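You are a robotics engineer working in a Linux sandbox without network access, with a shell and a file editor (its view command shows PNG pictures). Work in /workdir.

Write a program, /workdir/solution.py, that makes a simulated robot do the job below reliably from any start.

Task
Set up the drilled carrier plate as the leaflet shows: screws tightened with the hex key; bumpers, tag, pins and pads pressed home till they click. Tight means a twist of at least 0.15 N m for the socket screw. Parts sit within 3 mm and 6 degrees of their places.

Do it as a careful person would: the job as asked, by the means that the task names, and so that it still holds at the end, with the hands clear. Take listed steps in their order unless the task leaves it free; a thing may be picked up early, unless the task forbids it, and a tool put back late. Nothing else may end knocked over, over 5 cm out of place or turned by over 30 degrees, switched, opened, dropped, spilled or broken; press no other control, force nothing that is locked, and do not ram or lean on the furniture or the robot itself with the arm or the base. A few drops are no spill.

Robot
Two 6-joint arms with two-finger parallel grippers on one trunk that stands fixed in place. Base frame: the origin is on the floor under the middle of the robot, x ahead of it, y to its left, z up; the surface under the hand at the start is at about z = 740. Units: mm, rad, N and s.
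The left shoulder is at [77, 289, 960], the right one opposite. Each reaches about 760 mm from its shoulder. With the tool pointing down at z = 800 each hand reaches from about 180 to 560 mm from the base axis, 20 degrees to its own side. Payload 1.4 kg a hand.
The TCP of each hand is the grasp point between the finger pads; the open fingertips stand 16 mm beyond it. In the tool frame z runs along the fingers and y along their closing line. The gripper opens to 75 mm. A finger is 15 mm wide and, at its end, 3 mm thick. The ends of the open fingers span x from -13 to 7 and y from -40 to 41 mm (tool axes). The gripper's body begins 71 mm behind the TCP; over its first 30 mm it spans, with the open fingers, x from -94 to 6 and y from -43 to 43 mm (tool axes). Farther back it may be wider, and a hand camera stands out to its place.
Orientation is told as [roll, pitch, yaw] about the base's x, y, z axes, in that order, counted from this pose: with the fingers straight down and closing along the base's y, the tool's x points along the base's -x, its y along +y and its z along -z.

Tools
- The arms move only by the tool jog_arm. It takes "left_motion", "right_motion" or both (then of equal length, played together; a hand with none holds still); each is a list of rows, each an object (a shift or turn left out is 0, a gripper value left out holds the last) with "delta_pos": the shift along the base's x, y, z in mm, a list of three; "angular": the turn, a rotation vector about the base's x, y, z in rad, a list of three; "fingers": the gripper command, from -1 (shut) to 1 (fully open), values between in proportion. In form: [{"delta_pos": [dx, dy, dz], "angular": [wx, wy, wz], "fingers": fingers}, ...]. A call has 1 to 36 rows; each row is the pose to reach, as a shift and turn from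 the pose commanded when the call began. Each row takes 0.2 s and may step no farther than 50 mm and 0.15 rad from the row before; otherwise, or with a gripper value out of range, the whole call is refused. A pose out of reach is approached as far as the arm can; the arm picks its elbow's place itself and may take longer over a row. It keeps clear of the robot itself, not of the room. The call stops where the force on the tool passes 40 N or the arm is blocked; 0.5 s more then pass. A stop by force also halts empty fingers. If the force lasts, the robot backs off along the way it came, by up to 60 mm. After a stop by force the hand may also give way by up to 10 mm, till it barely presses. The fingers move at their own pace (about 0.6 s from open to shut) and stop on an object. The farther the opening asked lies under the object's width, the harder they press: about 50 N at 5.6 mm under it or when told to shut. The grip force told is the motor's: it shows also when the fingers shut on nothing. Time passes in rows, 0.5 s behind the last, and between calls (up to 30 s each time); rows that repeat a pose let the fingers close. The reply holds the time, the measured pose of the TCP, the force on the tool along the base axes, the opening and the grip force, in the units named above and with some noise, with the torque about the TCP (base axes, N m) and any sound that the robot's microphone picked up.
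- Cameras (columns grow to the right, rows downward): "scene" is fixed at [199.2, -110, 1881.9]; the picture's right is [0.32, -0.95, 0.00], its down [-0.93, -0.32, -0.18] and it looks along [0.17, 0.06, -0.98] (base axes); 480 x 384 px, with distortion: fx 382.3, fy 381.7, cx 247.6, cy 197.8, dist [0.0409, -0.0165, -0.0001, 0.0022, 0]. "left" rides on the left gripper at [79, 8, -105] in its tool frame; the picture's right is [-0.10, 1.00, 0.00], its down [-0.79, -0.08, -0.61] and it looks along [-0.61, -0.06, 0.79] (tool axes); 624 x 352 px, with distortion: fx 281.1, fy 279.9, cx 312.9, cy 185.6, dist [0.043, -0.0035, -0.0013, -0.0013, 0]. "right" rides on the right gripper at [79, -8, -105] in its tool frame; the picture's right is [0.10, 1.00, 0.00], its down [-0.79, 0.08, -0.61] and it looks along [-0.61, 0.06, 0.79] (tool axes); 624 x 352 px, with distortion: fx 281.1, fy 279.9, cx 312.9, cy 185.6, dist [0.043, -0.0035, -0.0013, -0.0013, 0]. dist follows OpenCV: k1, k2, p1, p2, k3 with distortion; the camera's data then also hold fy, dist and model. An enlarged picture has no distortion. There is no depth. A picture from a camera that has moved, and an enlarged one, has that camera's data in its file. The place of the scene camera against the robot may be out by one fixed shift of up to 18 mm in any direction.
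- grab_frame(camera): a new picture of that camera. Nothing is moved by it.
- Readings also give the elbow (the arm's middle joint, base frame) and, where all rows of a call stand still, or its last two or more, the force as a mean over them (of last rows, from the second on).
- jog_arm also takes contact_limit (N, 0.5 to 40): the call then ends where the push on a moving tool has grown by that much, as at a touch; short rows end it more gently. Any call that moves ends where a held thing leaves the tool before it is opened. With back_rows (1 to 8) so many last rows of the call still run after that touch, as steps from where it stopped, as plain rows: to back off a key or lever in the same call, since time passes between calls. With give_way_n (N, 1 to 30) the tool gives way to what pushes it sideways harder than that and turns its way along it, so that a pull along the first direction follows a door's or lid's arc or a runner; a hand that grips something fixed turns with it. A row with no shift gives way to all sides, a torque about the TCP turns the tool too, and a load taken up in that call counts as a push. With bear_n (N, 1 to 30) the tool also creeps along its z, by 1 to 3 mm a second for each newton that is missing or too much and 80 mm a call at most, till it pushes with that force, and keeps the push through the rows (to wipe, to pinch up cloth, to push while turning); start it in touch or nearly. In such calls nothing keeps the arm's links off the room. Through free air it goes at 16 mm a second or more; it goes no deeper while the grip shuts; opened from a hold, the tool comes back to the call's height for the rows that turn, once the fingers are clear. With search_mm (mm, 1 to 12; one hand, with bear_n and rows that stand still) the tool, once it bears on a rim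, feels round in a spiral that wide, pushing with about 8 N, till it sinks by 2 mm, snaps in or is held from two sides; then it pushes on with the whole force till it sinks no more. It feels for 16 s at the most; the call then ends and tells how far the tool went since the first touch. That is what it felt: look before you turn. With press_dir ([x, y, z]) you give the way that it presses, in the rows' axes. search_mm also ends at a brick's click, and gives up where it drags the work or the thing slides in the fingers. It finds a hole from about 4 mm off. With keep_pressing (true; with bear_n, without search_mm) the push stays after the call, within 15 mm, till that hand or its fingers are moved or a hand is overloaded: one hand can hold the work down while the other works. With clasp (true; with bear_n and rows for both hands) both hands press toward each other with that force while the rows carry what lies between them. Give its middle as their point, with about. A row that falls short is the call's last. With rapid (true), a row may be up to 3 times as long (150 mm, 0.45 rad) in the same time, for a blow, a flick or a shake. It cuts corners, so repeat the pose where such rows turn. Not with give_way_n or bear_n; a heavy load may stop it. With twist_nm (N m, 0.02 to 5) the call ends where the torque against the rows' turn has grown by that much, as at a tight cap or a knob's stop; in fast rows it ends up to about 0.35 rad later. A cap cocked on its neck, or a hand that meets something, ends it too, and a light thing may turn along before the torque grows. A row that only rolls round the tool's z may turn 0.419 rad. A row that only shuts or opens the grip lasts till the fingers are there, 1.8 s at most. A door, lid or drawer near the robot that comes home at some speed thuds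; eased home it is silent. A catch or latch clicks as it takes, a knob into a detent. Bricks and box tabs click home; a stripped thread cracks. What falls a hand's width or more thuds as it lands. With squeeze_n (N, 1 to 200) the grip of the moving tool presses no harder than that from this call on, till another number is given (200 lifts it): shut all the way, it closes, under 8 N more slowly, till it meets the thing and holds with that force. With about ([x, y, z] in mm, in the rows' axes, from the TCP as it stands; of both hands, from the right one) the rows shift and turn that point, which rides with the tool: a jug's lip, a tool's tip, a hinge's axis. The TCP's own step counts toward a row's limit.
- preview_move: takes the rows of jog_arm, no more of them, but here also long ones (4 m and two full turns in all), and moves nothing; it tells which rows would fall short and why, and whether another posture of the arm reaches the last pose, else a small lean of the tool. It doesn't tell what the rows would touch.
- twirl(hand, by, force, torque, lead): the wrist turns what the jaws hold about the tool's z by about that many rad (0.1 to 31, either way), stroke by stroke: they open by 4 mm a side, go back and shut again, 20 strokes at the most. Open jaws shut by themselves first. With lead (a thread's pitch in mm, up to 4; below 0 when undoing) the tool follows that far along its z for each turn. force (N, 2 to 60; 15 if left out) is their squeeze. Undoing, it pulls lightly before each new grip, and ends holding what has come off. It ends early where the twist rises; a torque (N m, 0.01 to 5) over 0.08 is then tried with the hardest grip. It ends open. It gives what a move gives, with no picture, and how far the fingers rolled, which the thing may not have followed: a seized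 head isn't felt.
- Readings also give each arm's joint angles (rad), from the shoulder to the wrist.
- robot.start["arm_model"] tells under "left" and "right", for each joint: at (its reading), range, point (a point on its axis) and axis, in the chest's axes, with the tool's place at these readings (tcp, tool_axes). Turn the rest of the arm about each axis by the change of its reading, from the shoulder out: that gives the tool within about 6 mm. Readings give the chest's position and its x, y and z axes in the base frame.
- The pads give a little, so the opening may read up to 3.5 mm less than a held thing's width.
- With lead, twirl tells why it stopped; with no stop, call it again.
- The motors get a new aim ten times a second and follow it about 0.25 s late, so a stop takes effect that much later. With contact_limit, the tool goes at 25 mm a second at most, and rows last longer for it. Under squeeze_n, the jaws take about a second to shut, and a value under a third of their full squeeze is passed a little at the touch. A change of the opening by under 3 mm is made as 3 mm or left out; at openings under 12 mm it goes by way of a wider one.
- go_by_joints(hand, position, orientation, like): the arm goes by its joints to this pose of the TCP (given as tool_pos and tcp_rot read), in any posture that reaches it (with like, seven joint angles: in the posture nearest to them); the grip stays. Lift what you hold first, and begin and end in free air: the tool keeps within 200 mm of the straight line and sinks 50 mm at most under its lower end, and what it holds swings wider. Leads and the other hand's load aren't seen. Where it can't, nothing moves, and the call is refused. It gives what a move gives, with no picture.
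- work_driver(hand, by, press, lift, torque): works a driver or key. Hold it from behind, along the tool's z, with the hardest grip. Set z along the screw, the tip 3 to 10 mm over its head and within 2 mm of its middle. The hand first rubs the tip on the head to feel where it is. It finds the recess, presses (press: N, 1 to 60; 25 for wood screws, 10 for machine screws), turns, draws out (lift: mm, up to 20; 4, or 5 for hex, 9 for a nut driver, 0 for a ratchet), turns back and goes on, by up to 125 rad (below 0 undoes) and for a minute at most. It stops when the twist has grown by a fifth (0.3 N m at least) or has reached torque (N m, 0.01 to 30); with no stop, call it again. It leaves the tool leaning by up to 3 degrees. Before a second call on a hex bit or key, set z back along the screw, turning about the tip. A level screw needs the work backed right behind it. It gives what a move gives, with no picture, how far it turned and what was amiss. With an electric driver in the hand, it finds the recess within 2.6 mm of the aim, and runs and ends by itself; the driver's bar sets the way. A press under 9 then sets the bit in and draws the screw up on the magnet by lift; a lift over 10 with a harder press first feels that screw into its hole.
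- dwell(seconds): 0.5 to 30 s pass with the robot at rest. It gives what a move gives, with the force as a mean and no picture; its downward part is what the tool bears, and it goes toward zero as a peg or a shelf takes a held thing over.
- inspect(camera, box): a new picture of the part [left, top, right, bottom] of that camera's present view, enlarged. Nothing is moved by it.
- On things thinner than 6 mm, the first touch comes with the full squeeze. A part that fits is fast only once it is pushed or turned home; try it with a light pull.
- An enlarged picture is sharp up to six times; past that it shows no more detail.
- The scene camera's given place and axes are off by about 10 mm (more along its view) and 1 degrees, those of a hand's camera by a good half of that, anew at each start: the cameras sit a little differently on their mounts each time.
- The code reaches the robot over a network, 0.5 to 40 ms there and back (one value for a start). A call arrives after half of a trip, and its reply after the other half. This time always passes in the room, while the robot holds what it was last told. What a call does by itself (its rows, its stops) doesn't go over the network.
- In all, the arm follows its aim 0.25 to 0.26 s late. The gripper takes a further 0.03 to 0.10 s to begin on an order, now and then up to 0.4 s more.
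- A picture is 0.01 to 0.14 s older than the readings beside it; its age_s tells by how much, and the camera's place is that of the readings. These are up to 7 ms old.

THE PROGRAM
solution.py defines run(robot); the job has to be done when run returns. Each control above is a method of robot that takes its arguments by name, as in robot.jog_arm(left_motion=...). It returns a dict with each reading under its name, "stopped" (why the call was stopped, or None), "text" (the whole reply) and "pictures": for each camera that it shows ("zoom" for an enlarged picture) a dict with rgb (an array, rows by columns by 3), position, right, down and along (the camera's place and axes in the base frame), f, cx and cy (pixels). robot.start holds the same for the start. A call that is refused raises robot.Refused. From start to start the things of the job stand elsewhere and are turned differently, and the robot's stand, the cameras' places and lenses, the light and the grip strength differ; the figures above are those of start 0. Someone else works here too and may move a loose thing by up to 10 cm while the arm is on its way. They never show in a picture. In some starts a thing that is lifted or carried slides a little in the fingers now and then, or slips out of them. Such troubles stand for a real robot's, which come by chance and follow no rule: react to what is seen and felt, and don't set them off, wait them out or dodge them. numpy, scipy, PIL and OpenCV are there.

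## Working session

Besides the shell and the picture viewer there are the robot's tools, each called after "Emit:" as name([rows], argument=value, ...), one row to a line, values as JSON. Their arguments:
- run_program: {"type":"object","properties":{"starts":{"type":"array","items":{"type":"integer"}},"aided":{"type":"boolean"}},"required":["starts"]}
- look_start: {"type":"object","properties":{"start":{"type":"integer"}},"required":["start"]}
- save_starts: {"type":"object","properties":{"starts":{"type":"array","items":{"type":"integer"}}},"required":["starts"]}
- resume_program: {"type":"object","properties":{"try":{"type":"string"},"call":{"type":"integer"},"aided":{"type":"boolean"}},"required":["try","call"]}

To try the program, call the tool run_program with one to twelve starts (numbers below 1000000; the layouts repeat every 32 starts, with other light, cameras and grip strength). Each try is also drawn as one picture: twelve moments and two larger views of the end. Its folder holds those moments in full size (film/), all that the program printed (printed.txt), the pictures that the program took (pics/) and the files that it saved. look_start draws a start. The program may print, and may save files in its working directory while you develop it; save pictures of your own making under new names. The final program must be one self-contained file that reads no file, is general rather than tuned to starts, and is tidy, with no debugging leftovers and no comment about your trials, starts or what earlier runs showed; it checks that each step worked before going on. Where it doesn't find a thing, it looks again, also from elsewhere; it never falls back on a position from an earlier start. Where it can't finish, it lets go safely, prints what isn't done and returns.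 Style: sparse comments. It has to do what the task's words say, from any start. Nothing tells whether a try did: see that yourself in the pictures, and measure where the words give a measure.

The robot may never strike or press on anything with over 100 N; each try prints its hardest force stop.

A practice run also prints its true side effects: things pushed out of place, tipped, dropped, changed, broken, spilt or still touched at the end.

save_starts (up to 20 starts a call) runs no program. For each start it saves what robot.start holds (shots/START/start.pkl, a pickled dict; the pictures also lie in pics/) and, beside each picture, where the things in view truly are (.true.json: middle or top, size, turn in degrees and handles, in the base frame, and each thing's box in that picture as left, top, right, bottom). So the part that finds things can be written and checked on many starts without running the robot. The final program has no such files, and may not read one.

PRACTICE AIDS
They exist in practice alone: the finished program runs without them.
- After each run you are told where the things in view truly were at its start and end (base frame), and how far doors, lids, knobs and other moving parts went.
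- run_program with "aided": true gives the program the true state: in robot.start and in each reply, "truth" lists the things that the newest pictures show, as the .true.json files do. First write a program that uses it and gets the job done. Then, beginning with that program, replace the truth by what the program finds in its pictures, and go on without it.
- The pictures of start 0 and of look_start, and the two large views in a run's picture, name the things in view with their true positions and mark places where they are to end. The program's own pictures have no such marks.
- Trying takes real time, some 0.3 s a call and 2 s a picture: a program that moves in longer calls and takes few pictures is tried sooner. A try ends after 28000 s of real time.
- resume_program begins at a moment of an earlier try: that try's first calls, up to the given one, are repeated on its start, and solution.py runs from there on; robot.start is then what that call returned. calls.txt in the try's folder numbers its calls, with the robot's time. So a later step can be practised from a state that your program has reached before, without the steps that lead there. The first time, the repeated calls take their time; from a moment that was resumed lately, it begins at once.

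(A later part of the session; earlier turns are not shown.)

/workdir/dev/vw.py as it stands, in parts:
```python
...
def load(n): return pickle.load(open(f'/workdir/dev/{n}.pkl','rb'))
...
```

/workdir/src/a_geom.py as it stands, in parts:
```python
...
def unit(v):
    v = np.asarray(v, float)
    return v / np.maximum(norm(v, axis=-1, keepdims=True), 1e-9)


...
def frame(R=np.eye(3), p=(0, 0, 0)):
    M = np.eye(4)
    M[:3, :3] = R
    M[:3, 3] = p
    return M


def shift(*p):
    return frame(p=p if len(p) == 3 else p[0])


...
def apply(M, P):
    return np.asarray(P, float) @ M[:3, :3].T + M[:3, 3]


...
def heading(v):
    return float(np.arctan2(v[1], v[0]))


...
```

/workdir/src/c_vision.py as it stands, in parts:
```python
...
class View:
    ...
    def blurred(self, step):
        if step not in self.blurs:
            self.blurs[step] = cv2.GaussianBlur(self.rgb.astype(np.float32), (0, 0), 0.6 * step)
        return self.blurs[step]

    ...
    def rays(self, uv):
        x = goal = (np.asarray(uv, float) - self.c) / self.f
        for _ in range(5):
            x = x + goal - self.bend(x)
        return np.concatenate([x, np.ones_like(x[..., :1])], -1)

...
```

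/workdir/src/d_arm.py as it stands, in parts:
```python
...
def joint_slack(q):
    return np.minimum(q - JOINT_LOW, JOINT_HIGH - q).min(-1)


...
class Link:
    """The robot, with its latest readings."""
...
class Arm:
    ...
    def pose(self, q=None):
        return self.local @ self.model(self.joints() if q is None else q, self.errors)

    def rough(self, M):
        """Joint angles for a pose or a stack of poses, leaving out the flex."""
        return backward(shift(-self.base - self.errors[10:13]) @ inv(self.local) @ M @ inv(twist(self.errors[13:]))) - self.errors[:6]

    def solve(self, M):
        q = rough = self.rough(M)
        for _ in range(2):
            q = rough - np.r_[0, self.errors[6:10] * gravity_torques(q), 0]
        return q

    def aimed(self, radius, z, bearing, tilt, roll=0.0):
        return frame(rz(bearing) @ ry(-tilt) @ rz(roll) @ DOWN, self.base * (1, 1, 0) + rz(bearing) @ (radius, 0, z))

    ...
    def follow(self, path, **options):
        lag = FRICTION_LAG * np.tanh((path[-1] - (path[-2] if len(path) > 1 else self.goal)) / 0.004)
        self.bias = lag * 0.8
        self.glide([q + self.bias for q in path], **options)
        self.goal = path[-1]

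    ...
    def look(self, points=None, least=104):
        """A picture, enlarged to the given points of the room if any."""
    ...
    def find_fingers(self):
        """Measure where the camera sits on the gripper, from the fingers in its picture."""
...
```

```bash
cd /workdir; cat src/c_vision.py src/d_arm.py
```

```text
# ---------------------------------------------------------------- pictures and model fitting

class View:
    """One picture with its lens; camera axes are right, down, along."""

    def __init__(self, pic):
        self.rgb = np.ascontiguousarray(pic['rgb'])
        self.size = np.array(self.rgb.shape[1::-1])
        self.f = np.array([pic['f'], pic.get('fy', pic['f'])])
        self.c = np.array([pic['cx'], pic['cy']]) - 0.5
        self.dist = np.array(pic.get('dist', np.zeros(5)), float)
        self.told = frame(Rotation.from_matrix(np.c_[pic['right'], pic['down'], pic['along']]).as_matrix(), pic['position'])
        self.blurs = {}

    def blurred(self, step):
        if step not in self.blurs:
            self.blurs[step] = cv2.GaussianBlur(self.rgb.astype(np.float32), (0, 0), 0.6 * step)
        return self.blurs[step]

    def bend(self, x):
        k1, k2, p1, p2, k3 = self.dist
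        u, v = x[..., 0], x[..., 1]
        r2 = np.minimum(u * u + v * v, 4)
        k = 1 + r2 * (k1 + r2 * (k2 + r2 * k3))
        return np.stack([u * k + 2 * p1 * u * v + p2 * (r2 + 2 * u * u), v * k + p1 * (r2 + 2 * v * v) + 2 * p2 * u * v], -1)

    def project(self, P):
        return self.bend(P[..., :2] / np.maximum(P[..., 2:], 1)) * self.f + self.c

    def rays(self, uv):
        x = goal = (np.asarray(uv, float) - self.c) / self.f
        for _ in range(5):
            x = x + goal - self.bend(x)
        return np.concatenate([x, np.ones_like(x[..., :1])], -1)

    def inside(self, uv, margin=0):
        return ((uv >= margin) & (uv <= self.size - 1 - margin)).all(-1)

    def sample(self, uv, step=1):
        flat = uv.reshape(len(uv), -1, 2).astype(np.float32)
        got = cv2.remap(self.blurred(step), flat, None, cv2.INTER_LINEAR, borderMode=cv2.BORDER_REPLICATE)
        return got.reshape(*uv.shape[:-1], 3)


def visible_edges(shape, M, view, C, blockers):
    """Edge samples of the shape at M that the camera at C can see; blockers are (shape, pose, margin)."""
    rows = shape.edges(apply(inv(M), C[:3, 3]))
    P = apply(inv(C) @ M, rows[:, :3])
    rows = rows[(P[:, 2] > 20) & view.inside(view.project(P), 4)]
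    for other, N, grow in [(shape, M, -0.35), *blockers]:
        if len(rows):
            rows = rows[~other.hides(apply(inv(N), C[:3, 3]), apply(inv(N) @ M, rows[:, :3]), grow)]
    return rows


def find_edges(rows, M, view, C, pivot, spread):
    """For each sample: the strongest picture edges across it, and how its image moves with a twist about the pivot."""
    W = inv(C) @ M
    P = apply(W, rows[:, :3])
    uv = view.project(P)
    along = view.project(P + 0.05 * rows[:, 3:6] @ W[:3, :3].T) - uv
    across = unit(along)[:, ::-1] * (1, -1)
    slope = np.stack([((view.project(P + 0.05 * e) - uv) * across).sum(1) / 0.05 for e in (inv(C) @ pivot)[:3, :3].T], 1)
    J = np.c_[slope, np.cross(apply(inv(pivot) @ M, rows[:, :3]), slope)]
    scale = view.f[0] / P[:, 2]
    reach = np.clip(2.5 * np.percentile(np.sqrt(((J @ spread) * J).sum(1)), 80), 3, 90)
    step = 1 if reach < 17 else 2 if reach < 40 else 4
    s = np.arange(-int(reach / step) - 3, int(reach / step) + 4) * step
    side = np.array([-1, 0, 1]) * np.clip(0.45 * np.median(scale), step, 3 * step)
    grid = uv[:, None, None] + s[:, None, None] * across[:, None, None] + side[:, None] * unit(along)[:, None, None]
    line = view.sample(grid, step).mean(2)
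    change = line[:, 2:] - line[:, :-2]
    g = norm(change, axis=2) / np.sqrt(3)
    g = np.where(rows[:, 10:11] * change.sum(2) > 0, 0, g)
    a, b, c = g[:, :-2], g[:, 1:-1], g[:, 2:]
    where = s[2:-2] + step * np.clip(0.5 * (a - c) / np.minimum(a - 2 * b + c, -1e-6), -0.5, 0.5)
    strength = np.where((b > a) & (b >= c), b * b / (b * b + 30), 0)
    best = np.argsort(-strength, axis=1)[:, :5]
    blur = np.hypot(0.45 * step, 0.17 * scale)
    return J, np.take_along_axis(where, best, 1), np.take_along_axis(strength, best, 1), rows[:, 9], blur


class Fit:
    def __init__(self, pose, cov, score, count):
        self.pose, self.cov, self.score, self.count = pose, cov, score, count


def fit(shape, M, shots, sigma, pivot=None, blockers=(), search=True):
    """Fit the pose M to the shots, a list of (view, camera pose); sigma is its doubt as a twist in the pivot frame."""
    pivot = M if pivot is None else pivot
    prior = np.diag(np.square(sigma)) if np.ndim(sigma) == 1 else sigma
    firm = np.linalg.inv(prior)
    rng = np.random.default_rng(0)
    x, spread = np.zeros(6), prior
    for stage in range(0 if search else 1, 3):
        now = pivot @ twist(x) @ inv(pivot) @ M
        found = [find_edges(rows, now, view, C, pivot @ shift(x[:3]), spread) for view, C in shots
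                 for rows in [visible_edges(shape, now, view, C, blockers)] if len(rows) > 3]
        if not found:
            return Fit(M, prior, 0.0, 0)
        J, where, strength, weight, blur = (np.concatenate(a) for a in zip(*found))
        dx = np.zeros(6)
        if stage == 0:
            k = rng.permutation(len(J))[:260]
            for _ in range(6):
                tries = dx + rng.standard_normal((200, 6)) @ np.linalg.cholesky(spread).T
                tries[0] = dx
                width = np.hypot(blur[k], 0.3 * np.sqrt(((J[k] @ spread) * J[k]).sum(1)))
                miss = ((tries @ J[k].T)[:, :, None] - where[k]).astype(np.float32) / width[:, None].astype(np.float32)
                gain = (np.maximum(1 - miss * miss / 5, 0) ** 2 * strength[k].astype(np.float32)).max(2) @ weight[k]
                cost = 0.5 * ((tries @ firm) * tries).sum(1) - 60 * gain / max(weight[k].sum(), 40)
                elite = tries[np.argsort(cost)[:16]]
                dx = elite[:6].mean(0)
                spread = 0.8 * np.cov(elite.T) + 0.1 * spread
        for widen in (2.5, 1.8, 1.3, 1, 1) if stage < 2 else (1.3, 1, 1):
            miss = where - (J @ dx)[:, None]
            like = strength * np.exp(-0.5 * (miss / (1.6 * widen * blur[:, None])) ** 2)
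            pick = like.argmax(1)[:, None]
            miss, like = np.take_along_axis(miss, pick, 1)[:, 0], np.take_along_axis(like, pick, 1)[:, 0]
            w = 0.3 * weight * like / blur ** 2
            cov = np.linalg.inv((J.T * w) @ J + firm)
            dx = dx + cov @ ((J.T * w) @ miss - firm @ (x + dx))
        x = np.r_[x[:3] + dx[:3], rotvec(rot(dx[3:]) @ rot(x[3:]))]
        spread = 4 * cov
    return Fit(pivot @ twist(x) @ inv(pivot) @ M, cov, float(like @ weight / weight.sum()), len(J))



# ---------------------------------------------------------------- arms

class Trouble(Exception):
    """A step did not work."""


BASES = {'left': np.array([60.0, 300, 960]), 'right': np.array([60.0, -300, 960])}
UPPER_ARM, FOREARM, FOREARM_RISE = 264.0, np.hypot(245, 60), np.arctan2(60, 245)
JOINT_LOW = np.array([-2.0, -1.536, -1.12, -3.107, -1.536, -2.06])
JOINT_HIGH = np.array([2.0, 2.059, 1.483, -0.035, 1.536, 2.06])
JOINT_AXES = (2, 1, 1, 1, 0, 2)
STIFFNESS = np.array([80.0, 80, 80, 10, 10, 10])
FRICTION_LAG = np.array([2.5, 5, 5, 6, 3, 2.5]) / 1000
LINK_MASSES = ((1.47, (0, 0, 132)), (0.98, (122, 0, 54)), (0.47, (0, 0, -55)), (0.4, (0, 0, -5)), (0.6, (0, 0, -80)))
FLANGE = frame(DOWN, (-44, 0, -166.3))
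# Doubt of the reading errors: joint offsets, flex under gravity, shift of the base, twist of the tool.
ERROR_DOUBT = np.r_[[0.04] * 6, [0.004] * 4, 5, 5, 6, 1.5, 1.5, 1.5, 0.01, 0.01, 0.01]


def links(q):
    frames = [frame(rz(q[0]))]
    for R, p in ((ry(q[1]), (20, 0, 0)), (ry(q[2]), (0, 0, 264)), (ry(q[3]), (245, 0, 60)), (rx(q[4]), (0, 0, -74)),
                 (rz(q[5]), (0, 0, 0))):
        frames.append(frames[-1] @ frame(R, p))
    return frames


def forward(q):
    return links(q)[-1] @ FLANGE


def backward(M):
    """Joint angles for one tool pose or a stack of them, counted from the arm's base."""
    x, z = M[..., :3, 0], M[..., :3, 2]
    w = M[..., :3, 3] - 166.3 * z - 44 * x
    yaw = np.arctan2(w[..., 1], w[..., 0])
    out = np.stack([np.cos(yaw), np.sin(yaw), 0 * yaw], -1)
    side = np.arcsin(np.clip(z[..., 1] * out[..., 0] - z[..., 0] * out[..., 1], -1, 1))
    tilt = np.arctan2((z * out).sum(-1), -z[..., 2])
    r, h = np.hypot(w[..., 0], w[..., 1]) - 20 - 74 * np.sin(tilt), w[..., 2] + 74 * np.cos(tilt)
    d = np.hypot(r, h)
    shoulder = np.pi / 2 - np.arctan2(h, r) - np.arccos(np.clip((UPPER_ARM ** 2 + d * d - FOREARM ** 2) / (2 * UPPER_ARM * d), -1, 1))
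    elbow = np.pi / 2 + FOREARM_RISE - np.arccos(np.clip((UPPER_ARM ** 2 + FOREARM ** 2 - d * d) / (2 * UPPER_ARM * FOREARM), -1, 1))
    ahead = out * np.cos(tilt)[..., None] + EZ * np.sin(tilt)[..., None]
    roll = np.arctan2(-(M[..., :3, 1] * ahead).sum(-1), -(x * ahead).sum(-1))
    return np.stack([yaw, shoulder, elbow, -tilt - shoulder - elbow, side, roll], -1)


def joint_slack(q):
    return np.minimum(q - JOINT_LOW, JOINT_HIGH - q).min(-1)


def joint_torques(q, point, force, torque=(0, 0, 0), upto=6):
    return np.array([(np.cross(point - F[:3, 3], force) / 1000 + torque) @ F[:3, a] * (j < upto)
                     for j, (F, a) in enumerate(zip(links(q), JOINT_AXES))])


def gravity_torques(q):
    frames = links(q)
    moment, mass, torques = np.zeros(3), 0.0, []
    for j in range(5, 0, -1):
        m, p = LINK_MASSES[j - 1]
        moment, mass = moment + m * apply(frames[j], p), mass + m
        lever, axis = moment - mass * frames[j][:3, 3], frames[j][:3, JOINT_AXES[j]]
        torques.append(9.81e-3 * (lever[0] * axis[1] - lever[1] * axis[0]))
    return np.array(torques[:0:-1])


def between(A, B, s):
    return frame(rot(s * rotvec(B[:3, :3] @ A[:3, :3].T)) @ A[:3, :3], (1 - s) * A[:3, 3] + s * B[:3, 3])


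def gap(A, B):
    return norm(A[:3, 3] - B[:3, 3]), norm(rotvec(A[:3, :3] @ B[:3, :3].T))


class Link:
    """The robot, with its latest readings."""

    def __init__(self, robot):
        self.robot, self.reply, self.heard = robot, robot.start, ''

    def call(self, name, **arguments):
        try:
            reply = getattr(self.robot, name)(**arguments)
        except self.robot.Refused as refusal:
            raise Trouble(f'{name} was refused: {refusal}')
        if 'left_tool_pos' in reply:
            self.reply = reply
        self.heard += reply['text'].lower()
        return reply


class Arm:
    """One arm. Poses are true ones in the base frame; joint angles are as the motors read them."""

    def __init__(self, link, name):
        self.link, self.name, self.base = link, name, BASES[name]
        self.sent = self.reading()
        self.eye = self.mount = inv(self.sent) @ View(link.reply['pictures'][name]).told
        self.errors, self.local = np.zeros(len(ERROR_DOUBT)), np.eye(4)
        self.goal, self.bias = self.joints(), np.zeros(6)
        self.sightings = []
        self.held = self.grip = None
        self.table_colour = None

    def reading(self):
        reply = self.link.reply
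        return frame(Rotation.from_euler('xyz', reply[self.name + '_tcp_rot']).as_matrix() @ DOWN, reply[self.name + '_tool_pos'])

    def joints(self):
        return backward(shift(-self.base) @ self.reading())

    def width(self):
        return self.link.reply[self.name + '_grip_width']

    def hand(self):
        return make_hand(round(self.width() * 2) / 2)

    def model(self, q, errors, torques=None):
        flex = errors[6:10] * (gravity_torques(q) if torques is None else torques)
        return shift(self.base + errors[10:13]) @ forward(q + errors[:6] + np.r_[0, flex, 0]) @ twist(errors[13:])

    def pose(self, q=None):
        return self.local @ self.model(self.joints() if q is None else q, self.errors)

    def rough(self, M):
        """Joint angles for a pose or a stack of poses, leaving out the flex."""
        return backward(shift(-self.base - self.errors[10:13]) @ inv(self.local) @ M @ inv(twist(self.errors[13:]))) - self.errors[:6]

    def solve(self, M):
        q = rough = self.rough(M)
        for _ in range(2):
            q = rough - np.r_[0, self.errors[6:10] * gravity_torques(q), 0]
        return q

    def aimed(self, radius, z, bearing, tilt, roll=0.0):
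        return frame(rz(bearing) @ ry(-tilt) @ rz(roll) @ DOWN, self.base * (1, 1, 0) + rz(bearing) @ (radius, 0, z))

    def play(self, joints, width=None, **options):
        for start in range(0, len(joints), 36):
            poses = [shift(self.base) @ forward(q) for q in joints[start:start + 36]]
            rows = [{'delta_pos': (M[:3, 3] - self.sent[:3, 3]).tolist(),
                     'angular': rotvec(M[:3, :3] @ self.sent[:3, :3].T).tolist()} for M in poses]
            if width is not None:
                rows[0]['fingers'] = float(np.clip(width / 37.5 - 1, -1, 1))
            reply = self.link.call('jog_arm', **{self.name + '_motion': rows}, **options)
            self.sent = poses[-1]
            if reply['stopped']:
                self.resync()
                raise Trouble(reply['stopped'])

    def resync(self):
        self.sent, self.goal, self.bias = self.reading(), self.joints(), np.zeros(6)

    def glide(self, path, step=35.0, turn=0.12, rest=1, width=None, **options):
        """Command the joints along a path, easing in and out."""
        path = np.array([backward(shift(-self.base) @ self.sent), *path])
        fine = np.vstack([path[:1]] + [np.linspace(a, b, int(abs(b - a).max() / 0.1) + 2)[1:] for a, b in zip(path, path[1:])])
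        poses = [forward(q) for q in fine]
        cost = [max(d / step, a / turn, abs(j).max() / (1.5 * turn), 1e-6)
                for (d, a), j in zip(map(gap, poses, poses[1:]), np.diff(fine, axis=0))]
        along = np.r_[0, np.cumsum(cost)]
        pace = np.ones(1)
        while pace.sum() < along[-1]:
            count = np.arange(len(pace) + 1)
            pace = np.minimum(1, 0.4 * (1 + np.minimum(count, count[::-1])))
        marks = np.cumsum(pace) / pace.sum() * along[-1]
        rows = np.stack([np.interp(marks, along, column) for column in fine.T], 1)
        self.play([*rows, *[rows[-1]] * rest], width, **options)

    def follow(self, path, **options):
        lag = FRICTION_LAG * np.tanh((path[-1] - (path[-2] if len(path) > 1 else self.goal)) / 0.004)
        self.bias = lag * 0.8
        self.glide([q + self.bias for q in path], **options)
        self.goal = path[-1]

    def line(self, M, step=20.0, **options):
        start = self.pose(self.goal)
        distance, turn = gap(start, M)
        count = int(max(distance / 10, turn / 0.06)) + 1
        path = [self.solve(between(start, M, (i + 1) / count)) for i in range(count)]
        if joint_slack(np.array(path)).min() < 0:
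            raise Trouble('a straight move leaves the reach of the arm')
        self.follow(path, step=step, **options)

    def settle(self, M, tolerance=0.5, point=(0, 0, 0), tries=6):
        """Trim the command until this point of the tool stands where pose M puts it."""
        goal = self.solve(M)
        moved = abs(goal - self.goal).max() > 0.012
        self.goal = goal
        for attempt in range(tries):
            now = self.pose()
            miss = (apply(now, point) - apply(M, point)) * (1, 1, 0.6)
            if norm(miss) < tolerance and gap(now, M)[1] < 0.012 * max(1, 2 * tolerance):
                return True
            if attempt or not moved:
                self.bias = np.clip(self.bias + 0.6 * (goal - self.joints()), -0.06, 0.06)
            self.glide([goal + self.bias], step=10)
        return False

    def bear(self, M, force, point, torque=(0, 0, 0), step=15.0, **options):
        """Aim at pose M and add the joint offsets that make this point of the tool push with the force."""
        self.goal = self.solve(M)
        push = joint_torques(self.goal, apply(forward(self.goal), point), force, np.array(torque)) / STIFFNESS
        aim = np.clip(self.goal + self.bias + push, JOINT_LOW + 0.02, JOINT_HIGH - 0.02)
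        self.glide([aim], step=step, turn=0.08, **options)

    def fingers(self, width, squeeze=200):
        self.play([backward(shift(-self.base) @ self.sent)], width, squeeze_n=squeeze)

    def look(self, points=None, least=104):
        """A picture, enlarged to the given points of the room if any."""
        if points is None:
            view = View(self.link.call('grab_frame', camera=self.name)['pictures'][self.name])
            self.lens = view
        else:
            seen = apply(inv(self.pose() @ self.eye), points)
            uv = self.lens.project(seen[seen[:, 2] > 10]).clip(0, self.lens.size) if seen[:, 2].max() > 10 else np.zeros((1, 2))
            size = self.lens.size * min(1, max(least / self.lens.size[0], (np.ptp(uv, axis=0) / self.lens.size).max()))
            corner = ((uv.min(0) + uv.max(0) - size) / 2).clip(0, self.lens.size - size)
            view = View(self.link.call('inspect', camera=self.name, box=[int(v) for v in (*corner, *(corner + size))])['pictures']['zoom'])
        view.joints = backward(shift(-self.base) @ view.told @ inv(self.mount))
        view.arm, view.hand = self, self.hand()
        self.place(view)
        return view

    def place(self, view):
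        view.tool = self.pose(view.joints)
        view.pose = view.tool @ self.eye

    def find_fingers(self):
        """Measure where the camera sits on the gripper, from the fingers in its picture."""
        view, hand = self.look(), self.hand()
        rough = max((fit(hand, shift(self.mount[:3, 2] * d), [(view, self.mount)], [5, 5, 5, 0.01, 0.01, 0.01], self.mount)
                     for d in (-12, 0, 12)), key=lambda f: f.score)
        if rough.score < 0.65:
            return False
        self.eye = inv(rough.pose) @ self.mount
        shots = [(self.look(apply(self.pose(), box(-5, 5, y - 8, y + 8, -28, 22))), self.mount) for y in (-40, 40)]
        fine = fit(hand, rough.pose, shots + [(view, self.mount)], [1.5, 1.5, 1.5, 0.008, 0.008, 0.008], search=False)
        self.eye = inv(fine.pose) @ self.mount
        return fine.score > 0.62

    def add_sighting(self, view, plate):
        ray = view.pose[:3, :3] @ unit((0, -0.25, 1))
        spot = apply(inv(plate), view.pose[:3, 3] + ray * (plate[2, 3] - view.pose[2, 3]) / min(ray[2], -0.3))
        marks = box(-45, 45, -45, 45, 0, 0)[::2] + spot.clip((-50, -110, 0), (50, 110, 0))
        self.sightings.append((view.joints, gravity_torques(view.joints), marks, apply(inv(view.pose) @ plate, marks)))

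    def misfit(self, errors, plate):
        misses = [(apply(self.model(q, errors, torques) @ self.eye, seen) - apply(plate, marks)).ravel() / 0.6
                  for q, torques, marks, seen in self.sightings]
        return np.concatenate([m / (1 + m @ m / 300) ** 0.25 for m in misses] + [errors / ERROR_DOUBT])


def calibrate(arms, plate, fixed=False):
    """Fit the arms' reading errors, and unless fixed the plate's place, to all sightings of the plate."""
    count = len(ERROR_DOUBT)

    def moved(x):
        return plate if fixed else plate @ frame(rz(x[-1]), (x[-3], x[-2], 0))

    def misfit(x):
        return np.concatenate([arm.misfit(x[i * count:(i + 1) * count], moved(x)) for i, arm in enumerate(arms)] + [x[-3:] / 50])

    scale = np.r_[np.tile(ERROR_DOUBT, len(arms)), 10, 10, 0.03]
    x = least_squares(misfit, np.r_[np.concatenate([arm.errors for arm in arms]), 0, 0, 0], x_scale=scale, max_nfev=5).x
    for i, arm in enumerate(arms):
        arm.errors, arm.local = x[i * count:(i + 1) * count], np.eye(4)
    return moved(x)
```

```bash
cd /workdir; cat dev/lib.py dev/vw.py dev/base.py dev/cal0.py; cat solution.py; ls runs; cat shots/0/pics/000_scene.true.json | head -c 2500
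```

```text
import glob,os,pickle,time,json,sys
for _f in sorted(glob.glob('/workdir/src/*.py')): exec(compile(open(_f).read(),_f,'exec'))
from vw import sheet,load
np.set_printoptions(precision=2,suppress=True,linewidth=200)
def draw(view,C,items,scale=2,blockers=(),im=None,crop=None):
    if im is None: im=cv2.resize((255*(view.rgb/255.)**.7).astype('u1'),None,fx=scale,fy=scale,interpolation=cv2.INTER_CUBIC)
    for it in items:
        sh,M=it[:2];col=it[2] if len(it)>2 else (255,0,255)
        rows=visible_edges(sh,M,view,C,blockers)
        for u in (view.project(apply(inv(C)@M,rows[:,:3]))+.5)*scale-.5: cv2.circle(im,(int(u[0]*16),int(u[1]*16)),12,col,-1,cv2.LINE_AA,4)
    return im
def readtool(r,h): return frame(Rotation.from_euler('xyz',r[h+'_tcp_rot']).as_matrix()@DOWN,r[h+'_tool_pos'])
import cv2,numpy as np,pickle
def load(n): return pickle.load(open(f'/workdir/dev/{n}.pkl','rb'))
def sheet(ims,cols=2,scale=1.,out='/workdir/v/a.png',gain=1.):
    ims=[i['rgb'] if isinstance(i,dict) else i for i in ims]
    ims=[cv2.resize(np.ascontiguousarray(i),None,fx=scale,fy=scale,interpolation=cv2.INTER_CUBIC if scale>1 else cv2.INTER_AREA) for i in ims]
    H=max(i.shape[0] for i in ims);W=max(i.shape[1] for i in ims);rows=-(-len(ims)//cols)
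    S=np.zeros((rows*H,cols*W,3),np.uint8)
    for k,i in enumerate(ims):
        if i.ndim==2: i=np.dstack([i]*3)
        S[k//cols*H:k//cols*H+i.shape[0],k%cols*W:k%cols*W+i.shape[1]]=i
    if gain!=1: S=(255*(S/255.)**(1/gain)).astype(np.uint8)
    cv2.imwrite(out,S[...,::-1])
import numpy as np, cv2, pickle, time, os
from scipy.spatial.transform import Rotation as Ro
np.set_printoptions(precision=2,suppress=True,linewidth=200)
DOWN=np.diag([-1.,1,-1])
def rv(v): return cv2.Rodrigues(np.asarray(v,float))[0]
def logr(R): return Ro.from_matrix(R).as_rotvec()
def Rx(a): return rv([a,0,0])
def Ry(a): return rv([0,a,0])
def Rz(a): return rv([0,0,a])
def T(R=np.eye(3),p=(0,0,0)):
    M=np.eye(4);M[:3,:3]=R;M[:3,3]=p;return M
def inv(M): return T(M[:3,:3].T,-M[:3,:3].T@M[:3,3])
def app(M,P): return np.asarray(P,float)@M[:3,:3].T+M[:3,3]
BASE={'left':np.array([60.,300,960]),'right':np.array([60.,-300,960])}
L1=264.;L2=np.hypot(245,60);A2=np.arctan2(60,245)
# canonical joints: yaw(+z), shoulder, elbow, wrist pitch, wrist side (about +x), roll (about +z at nominal)
def canon(h,q):
    s=1 if h=='left' else -1
    return np.array([-s*q[0],q[1],q[3]-np.pi/2,q[4]-np.pi/2,s*(q[5]-np.pi/2),s*q[6]])
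def fk(h,c):
    M=T(Rz(c[0]),BASE[h])@T(Ry(c[1]),(20,0,0))@T(Ry(c[2]),(0,0,264))@T(Ry(c[3]),(245,0,60))@T(Rx(c[4]),(0,0,-74))@T(Rz(c[5]))@T(DOWN,(-44,0,-166.3))
    return M
def ik(h,M):
    R=M[:3,:3];W=M[:3,3]-166.3*R[:,2]-44*R[:,0]-BASE[h]
    y=np.arctan2(W[1],W[0]);Rl=Rz(-y)@R;z=Rl[:,2]
    side=np.arcsin(np.clip(z[1],-1,1));phi=np.arctan2(z[0],-z[2])
    r=np.hypot(W[0],W[1])-20-74*np.sin(phi);zz=W[2]+74*np.cos(phi);d=np.hypot(r,zz)
    dd=min(d,L1+L2-1e-6)
    a=np.arccos(np.clip((L1**2+dd**2-L2**2)/(2*L1*dd),-1,1));b=np.arccos(np.clip((L1**2+L2**2-dd**2)/(2*L1*L2),-1,1))
    q1=np.pi/2-np.arctan2(zz,r)-a;q2=np.pi/2+A2-b
    Rr=(Ry(-phi)@Rx(side)).T@Rl@DOWN
    return np.array([y,q1,q2,-phi-q1-q2,side,np.arctan2(Rr[1,0],Rr[0,0])]),d
def pose(h,p,tilt=0,yaw=None,side=0):
    p=np.array(p,float)
    if yaw is None: yaw=np.arctan2(*(p-BASE[h])[1::-1])
    return T(Rz(yaw)@Ry(-tilt)@Rx(side)@DOWN,p)
class Bot:
    def __init__(s,robot,name='log'):
        s.r=robot;s.last=robot.start;s.log=[];s.name=name;s.t0=time.time()
    def tool(s,h,r=None):
        r=r or s.last
        return T(Ro.from_euler('xyz',r[h+'_tcp_rot']).as_matrix()@DOWN,r[h+'_tool_pos'])
    def call(s,fn,**k):
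        r=getattr(s.r,fn)(**k)
        if 'left_tool_pos' in r: s.last=r
        return r
    def move(s,h,M,g=None,step=30,turn=.1,hold=0,**k):
        A=s.tool(h);d=M[:3,3]-A[:3,3];w=logr(M[:3,:3]@A[:3,:3].T)
        n=int(np.ceil(max(np.linalg.norm(d)/step,np.linalg.norm(w)/turn,1)))
        if n>34:
            s.move(h,T(rv(w/2)@A[:3,:3],A[:3,3]+d/2),g,step,turn);return s.move(h,M,g,step,turn,hold,**k)
        rows=[dict(delta_pos=(d*i/n).tolist(),angular=(w*i/n).tolist()) for i in list(range(1,n+1))+[n]*hold]
        if g is not None:
            for r in rows: r['fingers']=g
        return s.call('jog_arm',**{h+'_motion':rows},**k)
    def pic(s,c,box=None,tag=''):
        r=s.call('grab_frame',camera=c) if box is None else s.call('inspect',camera=c,box=[int(b) for b in box])
        p=dict(r['pictures'][c if box is None else 'zoom']);p['cam']=c;p['tag']=tag;p['truth']=r.get('truth')
        p['read']={k:v for k,v in s.last.items() if k not in('pictures','text','truth','arm_model')}
        s.log.append(p);return p
    def save(s): pickle.dump(s.log,open(f'/workdir/dev/{s.name}.pkl','wb'))
def proj(p,X):
    R=np.array([p['right'],p['down'],p['along']]);K=np.array([[p['f'],0,p['cx']],[0,p.get('fy',p['f']),p['cy']],[0,0,1]])
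    X=np.atleast_2d(np.asarray(X,float))
    return cv2.projectPoints((X-p['position'])@R.T,np.zeros(3),np.zeros(3),K,np.array(p.get('dist',np.zeros(5))))[0][:,0]
from vw import *
from base import *
import json
from scipy.optimize import least_squares
def truecam(s,c='scene'):
    d=pickle.load(open(f'../shots/{s}/start.pkl','rb'));p=d['pictures'][c]
    Ts=[t for t in json.load(open(f'../shots/{s}/pics/000_{c}.true.json'))['things'] if 'box' in t and t['tilt']==0 and t['name'] in('rest pad','corner bumper','round data tag','short rest post','tall rest post','thin locating pin')]
    X=np.array([t['centre'] for t in Ts]);b=np.array([t['box'] for t in Ts]);u=(b[:,:2]+b[:,2:])/2
    R0=np.array([p['right'],p['down'],p['along']])
    def cam(x):
        R=R0@rv(x[:3]);return dict(p,right=R[0],down=R[1],along=R[2],position=p['position']+x[3:])
    r=least_squares(lambda x:np.r_[(proj(cam(x),X)-u).ravel()/.4,x[:3]/.02,x[3:]/12],np.zeros(6),loss='soft_l1',x_scale=[.01]*3+[10]*3)
    return cam(r.x),r
def rect(p,c,z,org,yaw,size,res):
    q=dict(p,**{k:c[k] for k in('right','down','along','position')})
    v,u=np.mgrid[:int(size[1]*res),:int(size[0]*res)];a=(u+.5)/res-size[0]/2;bb=size[1]/2-(v+.5)/res
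    X=np.stack([org[0]+bb*np.cos(yaw)+a*np.sin(yaw),org[1]+bb*np.sin(yaw)-a*np.cos(yaw),0*a+z],-1)
    Xc=(X-q['position'])@np.array([q['right'],q['down'],q['along']]).T
    x=Xc[...,:2]/Xc[...,2:]
    if 'dist' in q:
        k=q['dist'];r2=(x**2).sum(-1,keepdims=True);x=x*(1+k[0]*r2+k[1]*r2*r2)
    return cv2.remap(p['rgb'],(x[...,0]*q['f']+q['cx']).astype('f4'),(x[...,1]*q.get('fy',q['f'])+q['cy']).astype('f4'),cv2.INTER_CUBIC)
if __name__=='__main__':
    c,r=truecam(0);print(r.x,r.fun.round(1))
    L=load('ex1');im=rect(L[6],c,764,(445,55),0,(310,210),6)
    for g in range(-150,151,10):
        k=6 if g%50 else 20
        cv2.line(im,(int((g+155)*6),0),(int((g+155)*6),k),(255,255,0));cv2.line(im,(0,int((105-g)*6)),(k,int((105-g)*6)),(255,255,0))
    sheet([im],1,1,gain=1.6)
import sys,os; sys.path.insert(0,'/workdir/dev')
from base import *
def run(robot):
    n=os.getcwd().split('start')[-1]
    b=Bot(robot,'ex4_'+n);P=pickle.load(open('/workdir/dev/plates.pkl','rb'))[int(n)%32]
    rng=np.random.default_rng(int(n));rec=[]
    C={h:b.tool(h) for h in BASE}
    def go(h,Ms,tag,g=None,goal=None,**k):
        rows=[dict(delta_pos=(M[:3,3]-C[h][:3,3]).tolist(),angular=logr(M[:3,:3]@C[h][:3,:3].T).tolist()) for M in Ms]
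        if g is not None:
            for r in rows: r['fingers']=g
        r=b.call('jog_arm',**{h+'_motion':rows},**k);C[h]=Ms[-1]
        rec.append(dict(h=h,tag=tag,C=C[h],M=b.tool(h),F=r[h+'_wrist_force'],Tq=r[h+'_torque'],t=r['t'],st=r['stopped'],goal=goal,text=r['text'],w=r[h+'_grip_width']))
    def big(h,M,g=None,n=14):
        c0=ik(h,C[h])[0];c1=ik(h,M)[0]
        go(h,[fk(h,c0+(c1-c0)*i/n) for i in range(1,n+1)]+[M]*2,'big',g,M)
    def up(M,z): return T(p=(0,0,z))@M
    def fix(Cm,goal,M,k): return T(rv(k*logr(goal[:3,:3]@M[:3,:3].T))@Cm[:3,:3],Cm[:3,3]+k*(goal[:3,3]-M[:3,3]))
    h='left'
    for hh,p in (('right',[260,-480,980]),('left',[280,480,980])):
        big(hh,pose(hh,p),1)
        for g in (1,0,-.6,-1):
            go(hh,[C[hh]]*5,'grip',g);q=b.pic(hh,tag='f')
            w=b.last[hh+'_grip_width']
            for s in ((-1,1) if g>-.5 else (0,)):
                c=proj(q,app(b.tool(hh),[0,s*(w/2+3),-4]))[0]
                b.pic(hh,[c[0]-80,c[1]-45,c[0]+80,c[1]+45],tag='f z')
    for dx,tilt in ((-60,0.),(0,.35),(40,.6)):
        base=pose(h,app(P,[dx,60,90]),tilt);big(h,base,1)
        if ik(h,base)[1]>505: continue
        for k in range(3):
            goal=T(p=rng.normal(0,6,3))@base
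            go(h,[goal]*2,'A0',None,goal)
            for i in range(5): go(h,[fix(C[h],goal,b.tool(h),.6)]*2,'A',None,goal)
        for k in range(2):
            goal=T(p=rng.normal(0,6,3))@base;c=goal
            for i in range(4):
                go(h,[up(c,z) for z in (12,12,9,6,4,2,0,0,0)],'B',None,goal);c=fix(c,goal,b.tool(h),1)
        for k in range(2):
            goal=T(p=rng.normal(0,6,3))@base;c=goal
            for i in range(4):
                go(h,[T(p=a*(c[:3,0]+c[:3,1]))@up(c,a) for a in (3,3,-2.5,-2.5,2,2,-1.5,-1.5,1,1,-.5,0,0,0)],'C',None,goal);c=fix(c,goal,b.tool(h),.8)
    for p,tilt in (([-25,60,30],0.),([15,70,30],.5)):
        M=pose(h,app(P,p),tilt)
        if ik(h,M)[1]>510: M=pose(h,app(P,p),tilt+.25)
        big(h,up(M,60),-1);b.pic(h,tag='touch');big(h,up(M,10),-1,5);b.pic(h,tag='touch')
        for i in range(30):
            go(h,[up(C[h],-2)]*2,'press')
            F=np.array(rec[-1]['F'])
            if i%2: b.pic(h,tag='touch')
            if rec[-1]['st'] or F[2]>27: break
        big(h,up(M,10),-1,5)
        go(h,[up(M,-5*i) for i in range(-1,9)],'limit',contact_limit=5)
        C[h]=b.tool(h);go(h,[C[h]]*3,'zero');go(h,[up(C[h],10)]*3,'up10')
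        go(h,[C[h]]*15,'bear',bear_n=15,press_dir=[0,0,-1]);C[h]=b.tool(h);go(h,[C[h]]*3,'zero');go(h,[up(C[h],10)]*3,'up10')
        go(h,[up(C[h],30)]*3,'up30')
    b.save();pickle.dump(rec,open(f'/workdir/dev/ex4r_{n}.pkl','wb'))
003_start0
004_start0
005_start0
005_start3
005_start30
006_start0
006_start1
006_start2
006_start30
007_start1
007_start2
008_start0
008_start19
008_start6
{"time_s": 0.0, "things": [{"name": "tall rest post", "centre": [414.0, 237.0, 776.0], "size": [20.0, 20.0, 73.0], "yaw": -124.0, "tilt": 0, "foot_top_z": [740.0, 813.0]}, {"name": "tall rest post", "centre": [291.0, 165.0, 776.0], "size": [20.0, 20.0, 73.0], "yaw": 169.0, "tilt": 0, "foot_top_z": [740.0, 813.0], "box": [170, 204, 180, 214]}, {"name": "short rest post", "centre": [289.0, 355.0, 766.0], "size": [20.0, 20.0, 53.0], "yaw": 116.0, "tilt": 0, "foot_top_z": [740.0, 793.0]}, {"name": "short rest post", "centre": [275.0, 302.0, 766.0], "size": [20.0, 20.0, 53.0], "yaw": -35.0, "tilt": 0, "foot_top_z": [740.0, 793.0], "box": [126, 196, 135, 204]}, {"name": "end guide", "centre": [464.0, -449.0, 749.0], "size": [42.0, 50.0, 18.0], "yaw": -19.0, "tilt": 0, "foot_top_z": [740.0, 758.0], "box": [380, 211, 404, 232]}, {"name": "end guide", "centre": [655.0, -388.0, 749.0], "size": [42.0, 50.0, 18.0], "yaw": 153.0, "tilt": 0, "foot_top_z": [740.0, 758.0], "box": [378, 147, 399, 167]}, {"name": "rest pad", "centre": [597.0, -49.0, 747.0], "size": [24.0, 24.0, 15.0], "yaw": 4.0, "tilt": 0, "foot_top_z": [740.0, 755.0], "box": [272, 136, 280, 145]}, {"name": "rest pad", "centre": [496.0, -141.0, 747.0], "size": [24.0, 24.0, 15.0], "yaw": 92.0, "tilt": 0, "foot_top_z": [740.0, 755.0], "box": [291, 175, 299, 184]}, {"name": "rest pad", "centre": [340.0, -182.0, 755.0], "size": [24.0, 24.0, 15.0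], "yaw": 68.0, "tilt": 0, "foot_top_z": [748.0, 763.0], "box": [289, 228, 298, 236]}, {"name": "rest pad", "centre": [280.0, -227.0, 747.0], "size": [24.0, 24.0, 15.0], "yaw": -113.0, "tilt": 0, "foot_top_z": [740.0, 755.0], "box": [297, 253, 306, 261]}, {"name": "thin locating pin", "centre": [407.0, 338.0, 792.0], "size": [20.0, 20.0, 90.0], "yaw": -89.0, "tilt": 0, "foot_top_z": [747.0, 837.0]}, {"name": "thick locating pin", "centre": [350.0, 500.0, 752.0], "size": [24.0, 24.0, 90.0], "yaw": 113.0, "tilt": 90, "foot_top_z": [740.0, 764.0], "box": [65, 153, 96, 163]}, {"name": "round data tag", "centre": [442.0, 457.0, 751.0], "size": [28.0, 28.0, 23.0], "yaw": 156.0, "tilt": 0, "foot_top_z": [740.0, 763.0], "box": [100, 130, 110, 140]}, {"name": "corner bumper", "centre": [413.0, -359.0, 757.0], "size": [28.0, 28.0, 18.0], "yaw": 11.0, "tilt": 0, "foot_top_z": [748.0, 766.0], "box": [353, 222, 364, 233]}, {"name": "corner bumper", "centre": [498.0, -195.0, 749.0], "size": [28.0, 28.0, 18.0], "yaw": 140.0, "tilt": 0, "foot_top_z": [740.0, 758.0], "box": [307, 179, 3
```

View /workdir/start0/pics/000_scene.png

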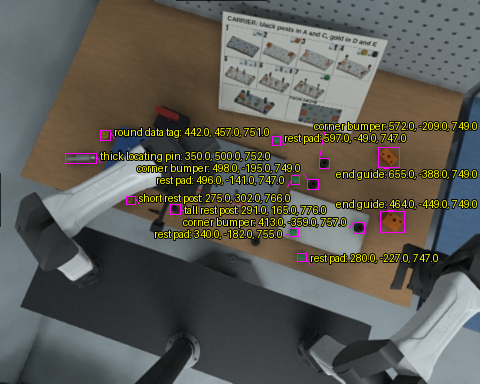

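```bash
cd /workdir; python3 - <<'E'
import pickle,numpy as np
np.set_printoptions(precision=2,suppress=True,linewidth=200)
for s in range(0,32,3):
    d=pickle.load(open(f'shots/{s}/start.pkl','rb'))
    print(s,d['left_tool_pos'],d['right_tool_pos'],d['left_tcp_rot'],d['chest position'])
E
head -5 runs/008_start0/calls.txt; ls runs/008_start0 runs/008_start0/pics | head -20; du -sh runs; df -h . | tail -1; cat dev/t9.py dev/t10.py | head -60
```

```text
0 [309.9, 114.2, 968.0] [265.0, -462.0, 966.0] [0.009, 0.019, -0.003] [0.1, -0.0, 960.1]
3 [315.8, 107.2, 968.4] [310.6, -114.4, 968.0] [-0.011, 0.0, -0.002] [-0.1, -0.1, 960.0]
6 [233.1, 497.6, 966.6] [285.1, -427.5, 1013.0] [0.007, -0.003, 0.002] [-0.0, 0.0, 959.9]
9 [256.5, 469.0, 967.0] [305.2, -139.2, 967.8] [0.017, 0.005, 0.003] [0.2, 0.0, 960.0]
12 [292.3, 165.2, 987.7] [298.3, -152.0, 968.0] [0.0, -0.009, 0.0] [-0.1, -0.1, 960.0]
15 [351.4, 184.9, 967.7] [265.1, -462.7, 968.7] [0.002, -0.009, 0.002] [0.0, -0.1, 960.0]
18 [303.4, 137.1, 968.1] [263.7, -70.1, 1000.1] [-0.009, 0.0, -0.002] [0.1, -0.1, 960.0]
21 [303.1, 138.1, 1020.3] [255.5, -473.3, 965.4] [-0.006, 0.005, 0.0] [-0.2, -0.1, 960.0]
24 [303.7, 136.9, 1008.2] [271.1, -449.2, 1009.8] [-0.007, 0.002, -0.004] [0.0, 0.1, 959.9]
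27 [313.1, 242.7, 967.7] [303.2, -384.8, 963.4] [0.005, -0.005, 0.002] [0.0, -0.1, 959.9]
30 [304.0, 136.7, 990.3] [267.1, -457.8, 990.6] [-0.007, 0.002, -0.002] [0.0, 0.1, 960.0]
1 3.7 s jog_arm
2 5.3 s jog_arm
3 5.3 s grab_frame
4 5.3 s inspect
5 5.3 s inspect
runs/008_start0:
calls.txt
film
film.png
pics
printed.txt
solution.py

runs/008_start0/pics:
000_left.json
000_left.png
000_right.json
000_right.png
000_scene.json
000_scene.png
004_right.json
004_right.png
005_zoom.json
005_zoom.png
006_zoom.json
157M	runs
/dev/vda        252G  1.9G   80G   3% /
from base import *
def jac(h,c):
    M=fk(h,c);J=[]
    for i in range(6):
        d=np.zeros(6);d[i]=1e-5;N=fk(h,c+d);J.append(np.r_[(N[:3,3]-M[:3,3])/1e3,logr(N[:3,:3]@M[:3,:3].T)]/1e-5)
    return np.array(J).T
for n in (0,6,19):
    rec=pickle.load(open(f'ex4r_{n}.pkl','rb'));X=[];Y=[]
    for r in rec:
        if r['tag']=='limit' and X and not r is None and 0: break
        if r['tag']=='limit': break
        if r['tag']=='press':
            c=ik('left',r['M'])[0];X.append(ik('left',r['C'])[0]-c);Y.append(-jac('left',c).T@np.r_[r['F'],r['Tq']])
    X=np.array(X);Y=np.array(Y)
    print(n,'K',[np.polyfit(X[:,i],Y[:,i],1).round(2) for i in range(6)])
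    for x,y in list(zip(X,Y))[::4]: print('   ',x*1000,y)
from lib import *
L=load('ex4_0')
obs={'knee':[(11,-1,204,232),(12,1,323,233),(14,-1,214,231),(15,1,317,230),(17,-1,134,233),(17,1,402,227),(19,-1,209,233),(19,1,323,229)],
'tip':[(11,-1,326,96),(12,1,211,107),(14,-1,313,97),(15,1,231,103),(17,-1,217,102),(17,1,329,93)],
'far':[(11,-1,346,153),(12,1,208,172),(14,-1,327,160),(17,-1,228,166),(17,1,329,155)],
'otip':[(11,-1,303,97),(12,1,236,107),(14,-1,291,97),(15,1,255,103),(17,-1,195,104),(17,1,353,95),(19,-1,259,104),(19,1,288,104)]}
V={i:View(L[i]) for i in range(10,20)}
X0=inv(readtool(L[10]['read'],'left'))@V[10].told
names=list(obs)
def res(x):
    X=X0@twist(np.r_[0,0,0,x[:3]]);X[:3,3]+=[0,x[3],0];r=[]
    for k,n in enumerate(names):
        p=x[4+3*k:7+3*k]
        for i,s,u,v in obs[n]:
            w=L[i]['read']['left_grip_width']/2
            r+=list(V[i].project(apply(inv(X),[p[0],s*(p[1]+w),p[2]]))-(u,v))
    return np.r_[r,x[:3]/.01]
r=least_squares(res,np.zeros(16));print(X0[:3,3],np.degrees(r.x[:3]),r.x[3],dict(zip(names,r.x[4:].reshape(-1,3))),r.fun.std())
```

```bash
cd /workdir; cat > dev/ex5.py <<'E'
exec(open('/workdir/dev/lib.py').read())
def viewing(arm,spot,R,distance,ray=(0,-.25,1)):
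    C=frame(R)@arm.eye
    return frame(R,spot-C[:3,3]-distance*C[:3,:3]@unit(ray))
def on_level(view,uv,z):
    d=view.rays(uv)@view.pose[:3,:3].T
    return view.pose[:3,3]+d*((z-view.pose[2,3])/np.minimum(d[...,2],-.05))[...,None]
def find_plate(views):
    guesses=[]
    for view in views:
        r,g,b=view.blurred(1).transpose(2,0,1)+3
        n,labels,stats,_=cv2.connectedComponentsWithStats(((g<.5*r)&(b<.5*r)&(b>.65*g)&(r>25)).astype('u1'))
        for i in np.flatnonzero(stats[:,4]>60)[1:]:
            P=on_level(view,np.argwhere(labels==i)[:,::-1],764)
            (x,y),size,turn=cv2.minAreaRect(P[:,:2].astype('f4'))
            if 120<max(size)<270 and min(size)<22:
                guesses.append((abs(max(size)-200)+norm(view.pose[:2,3]-(x,y))/10,view,x,y,np.radians(turn+90*(size[0]>size[1]))))
    best=None
    for _,view,x,y,yaw in sorted(guesses,key=lambda g:g[0])[:4]:
        for flip in (0,np.pi):
            M=frame(rz(yaw+flip),(x,y,764))@shift(82,0,0)
            for sigma in ([12,12,12,.05,.05,.03],[4,4,4,.02,.02,.01]):
                f=fit(PLATE,M,[(view,view.pose)],sigma,view.pose if 0 else M@shift(-82,0,0),[(view.hand,view.tool,2)]);M=f.pose
            f.view=view
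            if f.count>150 and (best is None or f.score>best.score): best=f
    return best
def run(robot):
    n=os.getcwd().split('start')[-1]
    link=Link(robot);arms=[Arm(link,h) for h in BASES];views=[]
    park=lambda a:a.solve(a.aimed(270,1010,np.sign(a.base[1])*1.0,0))
    out={}
    for a in arms:
        a.follow([park(a)],rest=2);ok=a.find_fingers();out[a.name]=ok
    for a in arms:
        s=np.sign(a.base[1])
        for r,z,tilt,bs in ((290,960,-.35,(.85,.42,0,-.42,-.85)),(430,950,.12,(-.8,-.4,0,.4,.8))):
            for b in bs:
                a.follow([a.solve(a.aimed(r,z,s*b,tilt))],rest=2,step=45)
                v=a.look();v.tag='survey';views.append(v)
        a.follow([park(a)])
    f=find_plate(views)
    print('fingers',out,'plate',f and (f.score,f.pose[:3,3],heading(f.pose[:3,0])))
    if f:
        plate=frame(rz(heading(f.pose[:3,0])),(*f.pose[:2,3],764))
        rng=np.random.default_rng(0)
        for a in arms:
            cands=[]
            for _ in range(400):
                spot=apply(plate,(0,rng.uniform(-90,90),0))
                R=rz(heading(spot-a.base))@ry(-rng.uniform(-.3,.6))@rx(rng.uniform(-.3,.3))@rz(rng.uniform(-1.2,1.2))@DOWN
                M=viewing(a,spot,R,rng.uniform(250,330));q=a.rough(M)
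                if joint_slack(q)>.2 and 900<M[2,3]<990 and 250<M[0,3]<plate[0,3]+30 and M[1,3]*np.sign(a.base[1])>-130 and (M@a.eye)[0,3]>200: cands.append(q)
            cands=np.array(cands);picks=[np.median(cands,0)]
            for _ in range(8): picks.append(cands[np.argmax(np.min([norm((cands-p)*(1.5,1,1,1,1,.6),axis=1) for p in picks],0))])
            picks=picks[1:]
            while picks:
                q=picks.pop(int(np.argmin([abs(p-a.goal).max() for p in picks])))
                a.follow([q],rest=2,step=45);v=a.look();v.tag='cal';views.append(v)
            a.follow([park(a)])
    for v in views: v.blurs={};v.name=v.arm.name;v.width=None;del v.arm,v.hand
    pickle.dump(dict(views=[v.__dict__ for v in views],eye={a.name:(a.eye,a.mount) for a in arms},t=link.reply['t']),open(f'/workdir/dev/sv/{n}.pkl','wb'))
    print('t',link.reply['t'],'cpu',time.process_time())
E
mkdir -p dev/sv; cat > solution.py <<'E'
import sys; sys.path.insert(0,'/workdir/dev')
exec(open('/workdir/dev/ex5.py').read())
E
```

```text
(no output)
```

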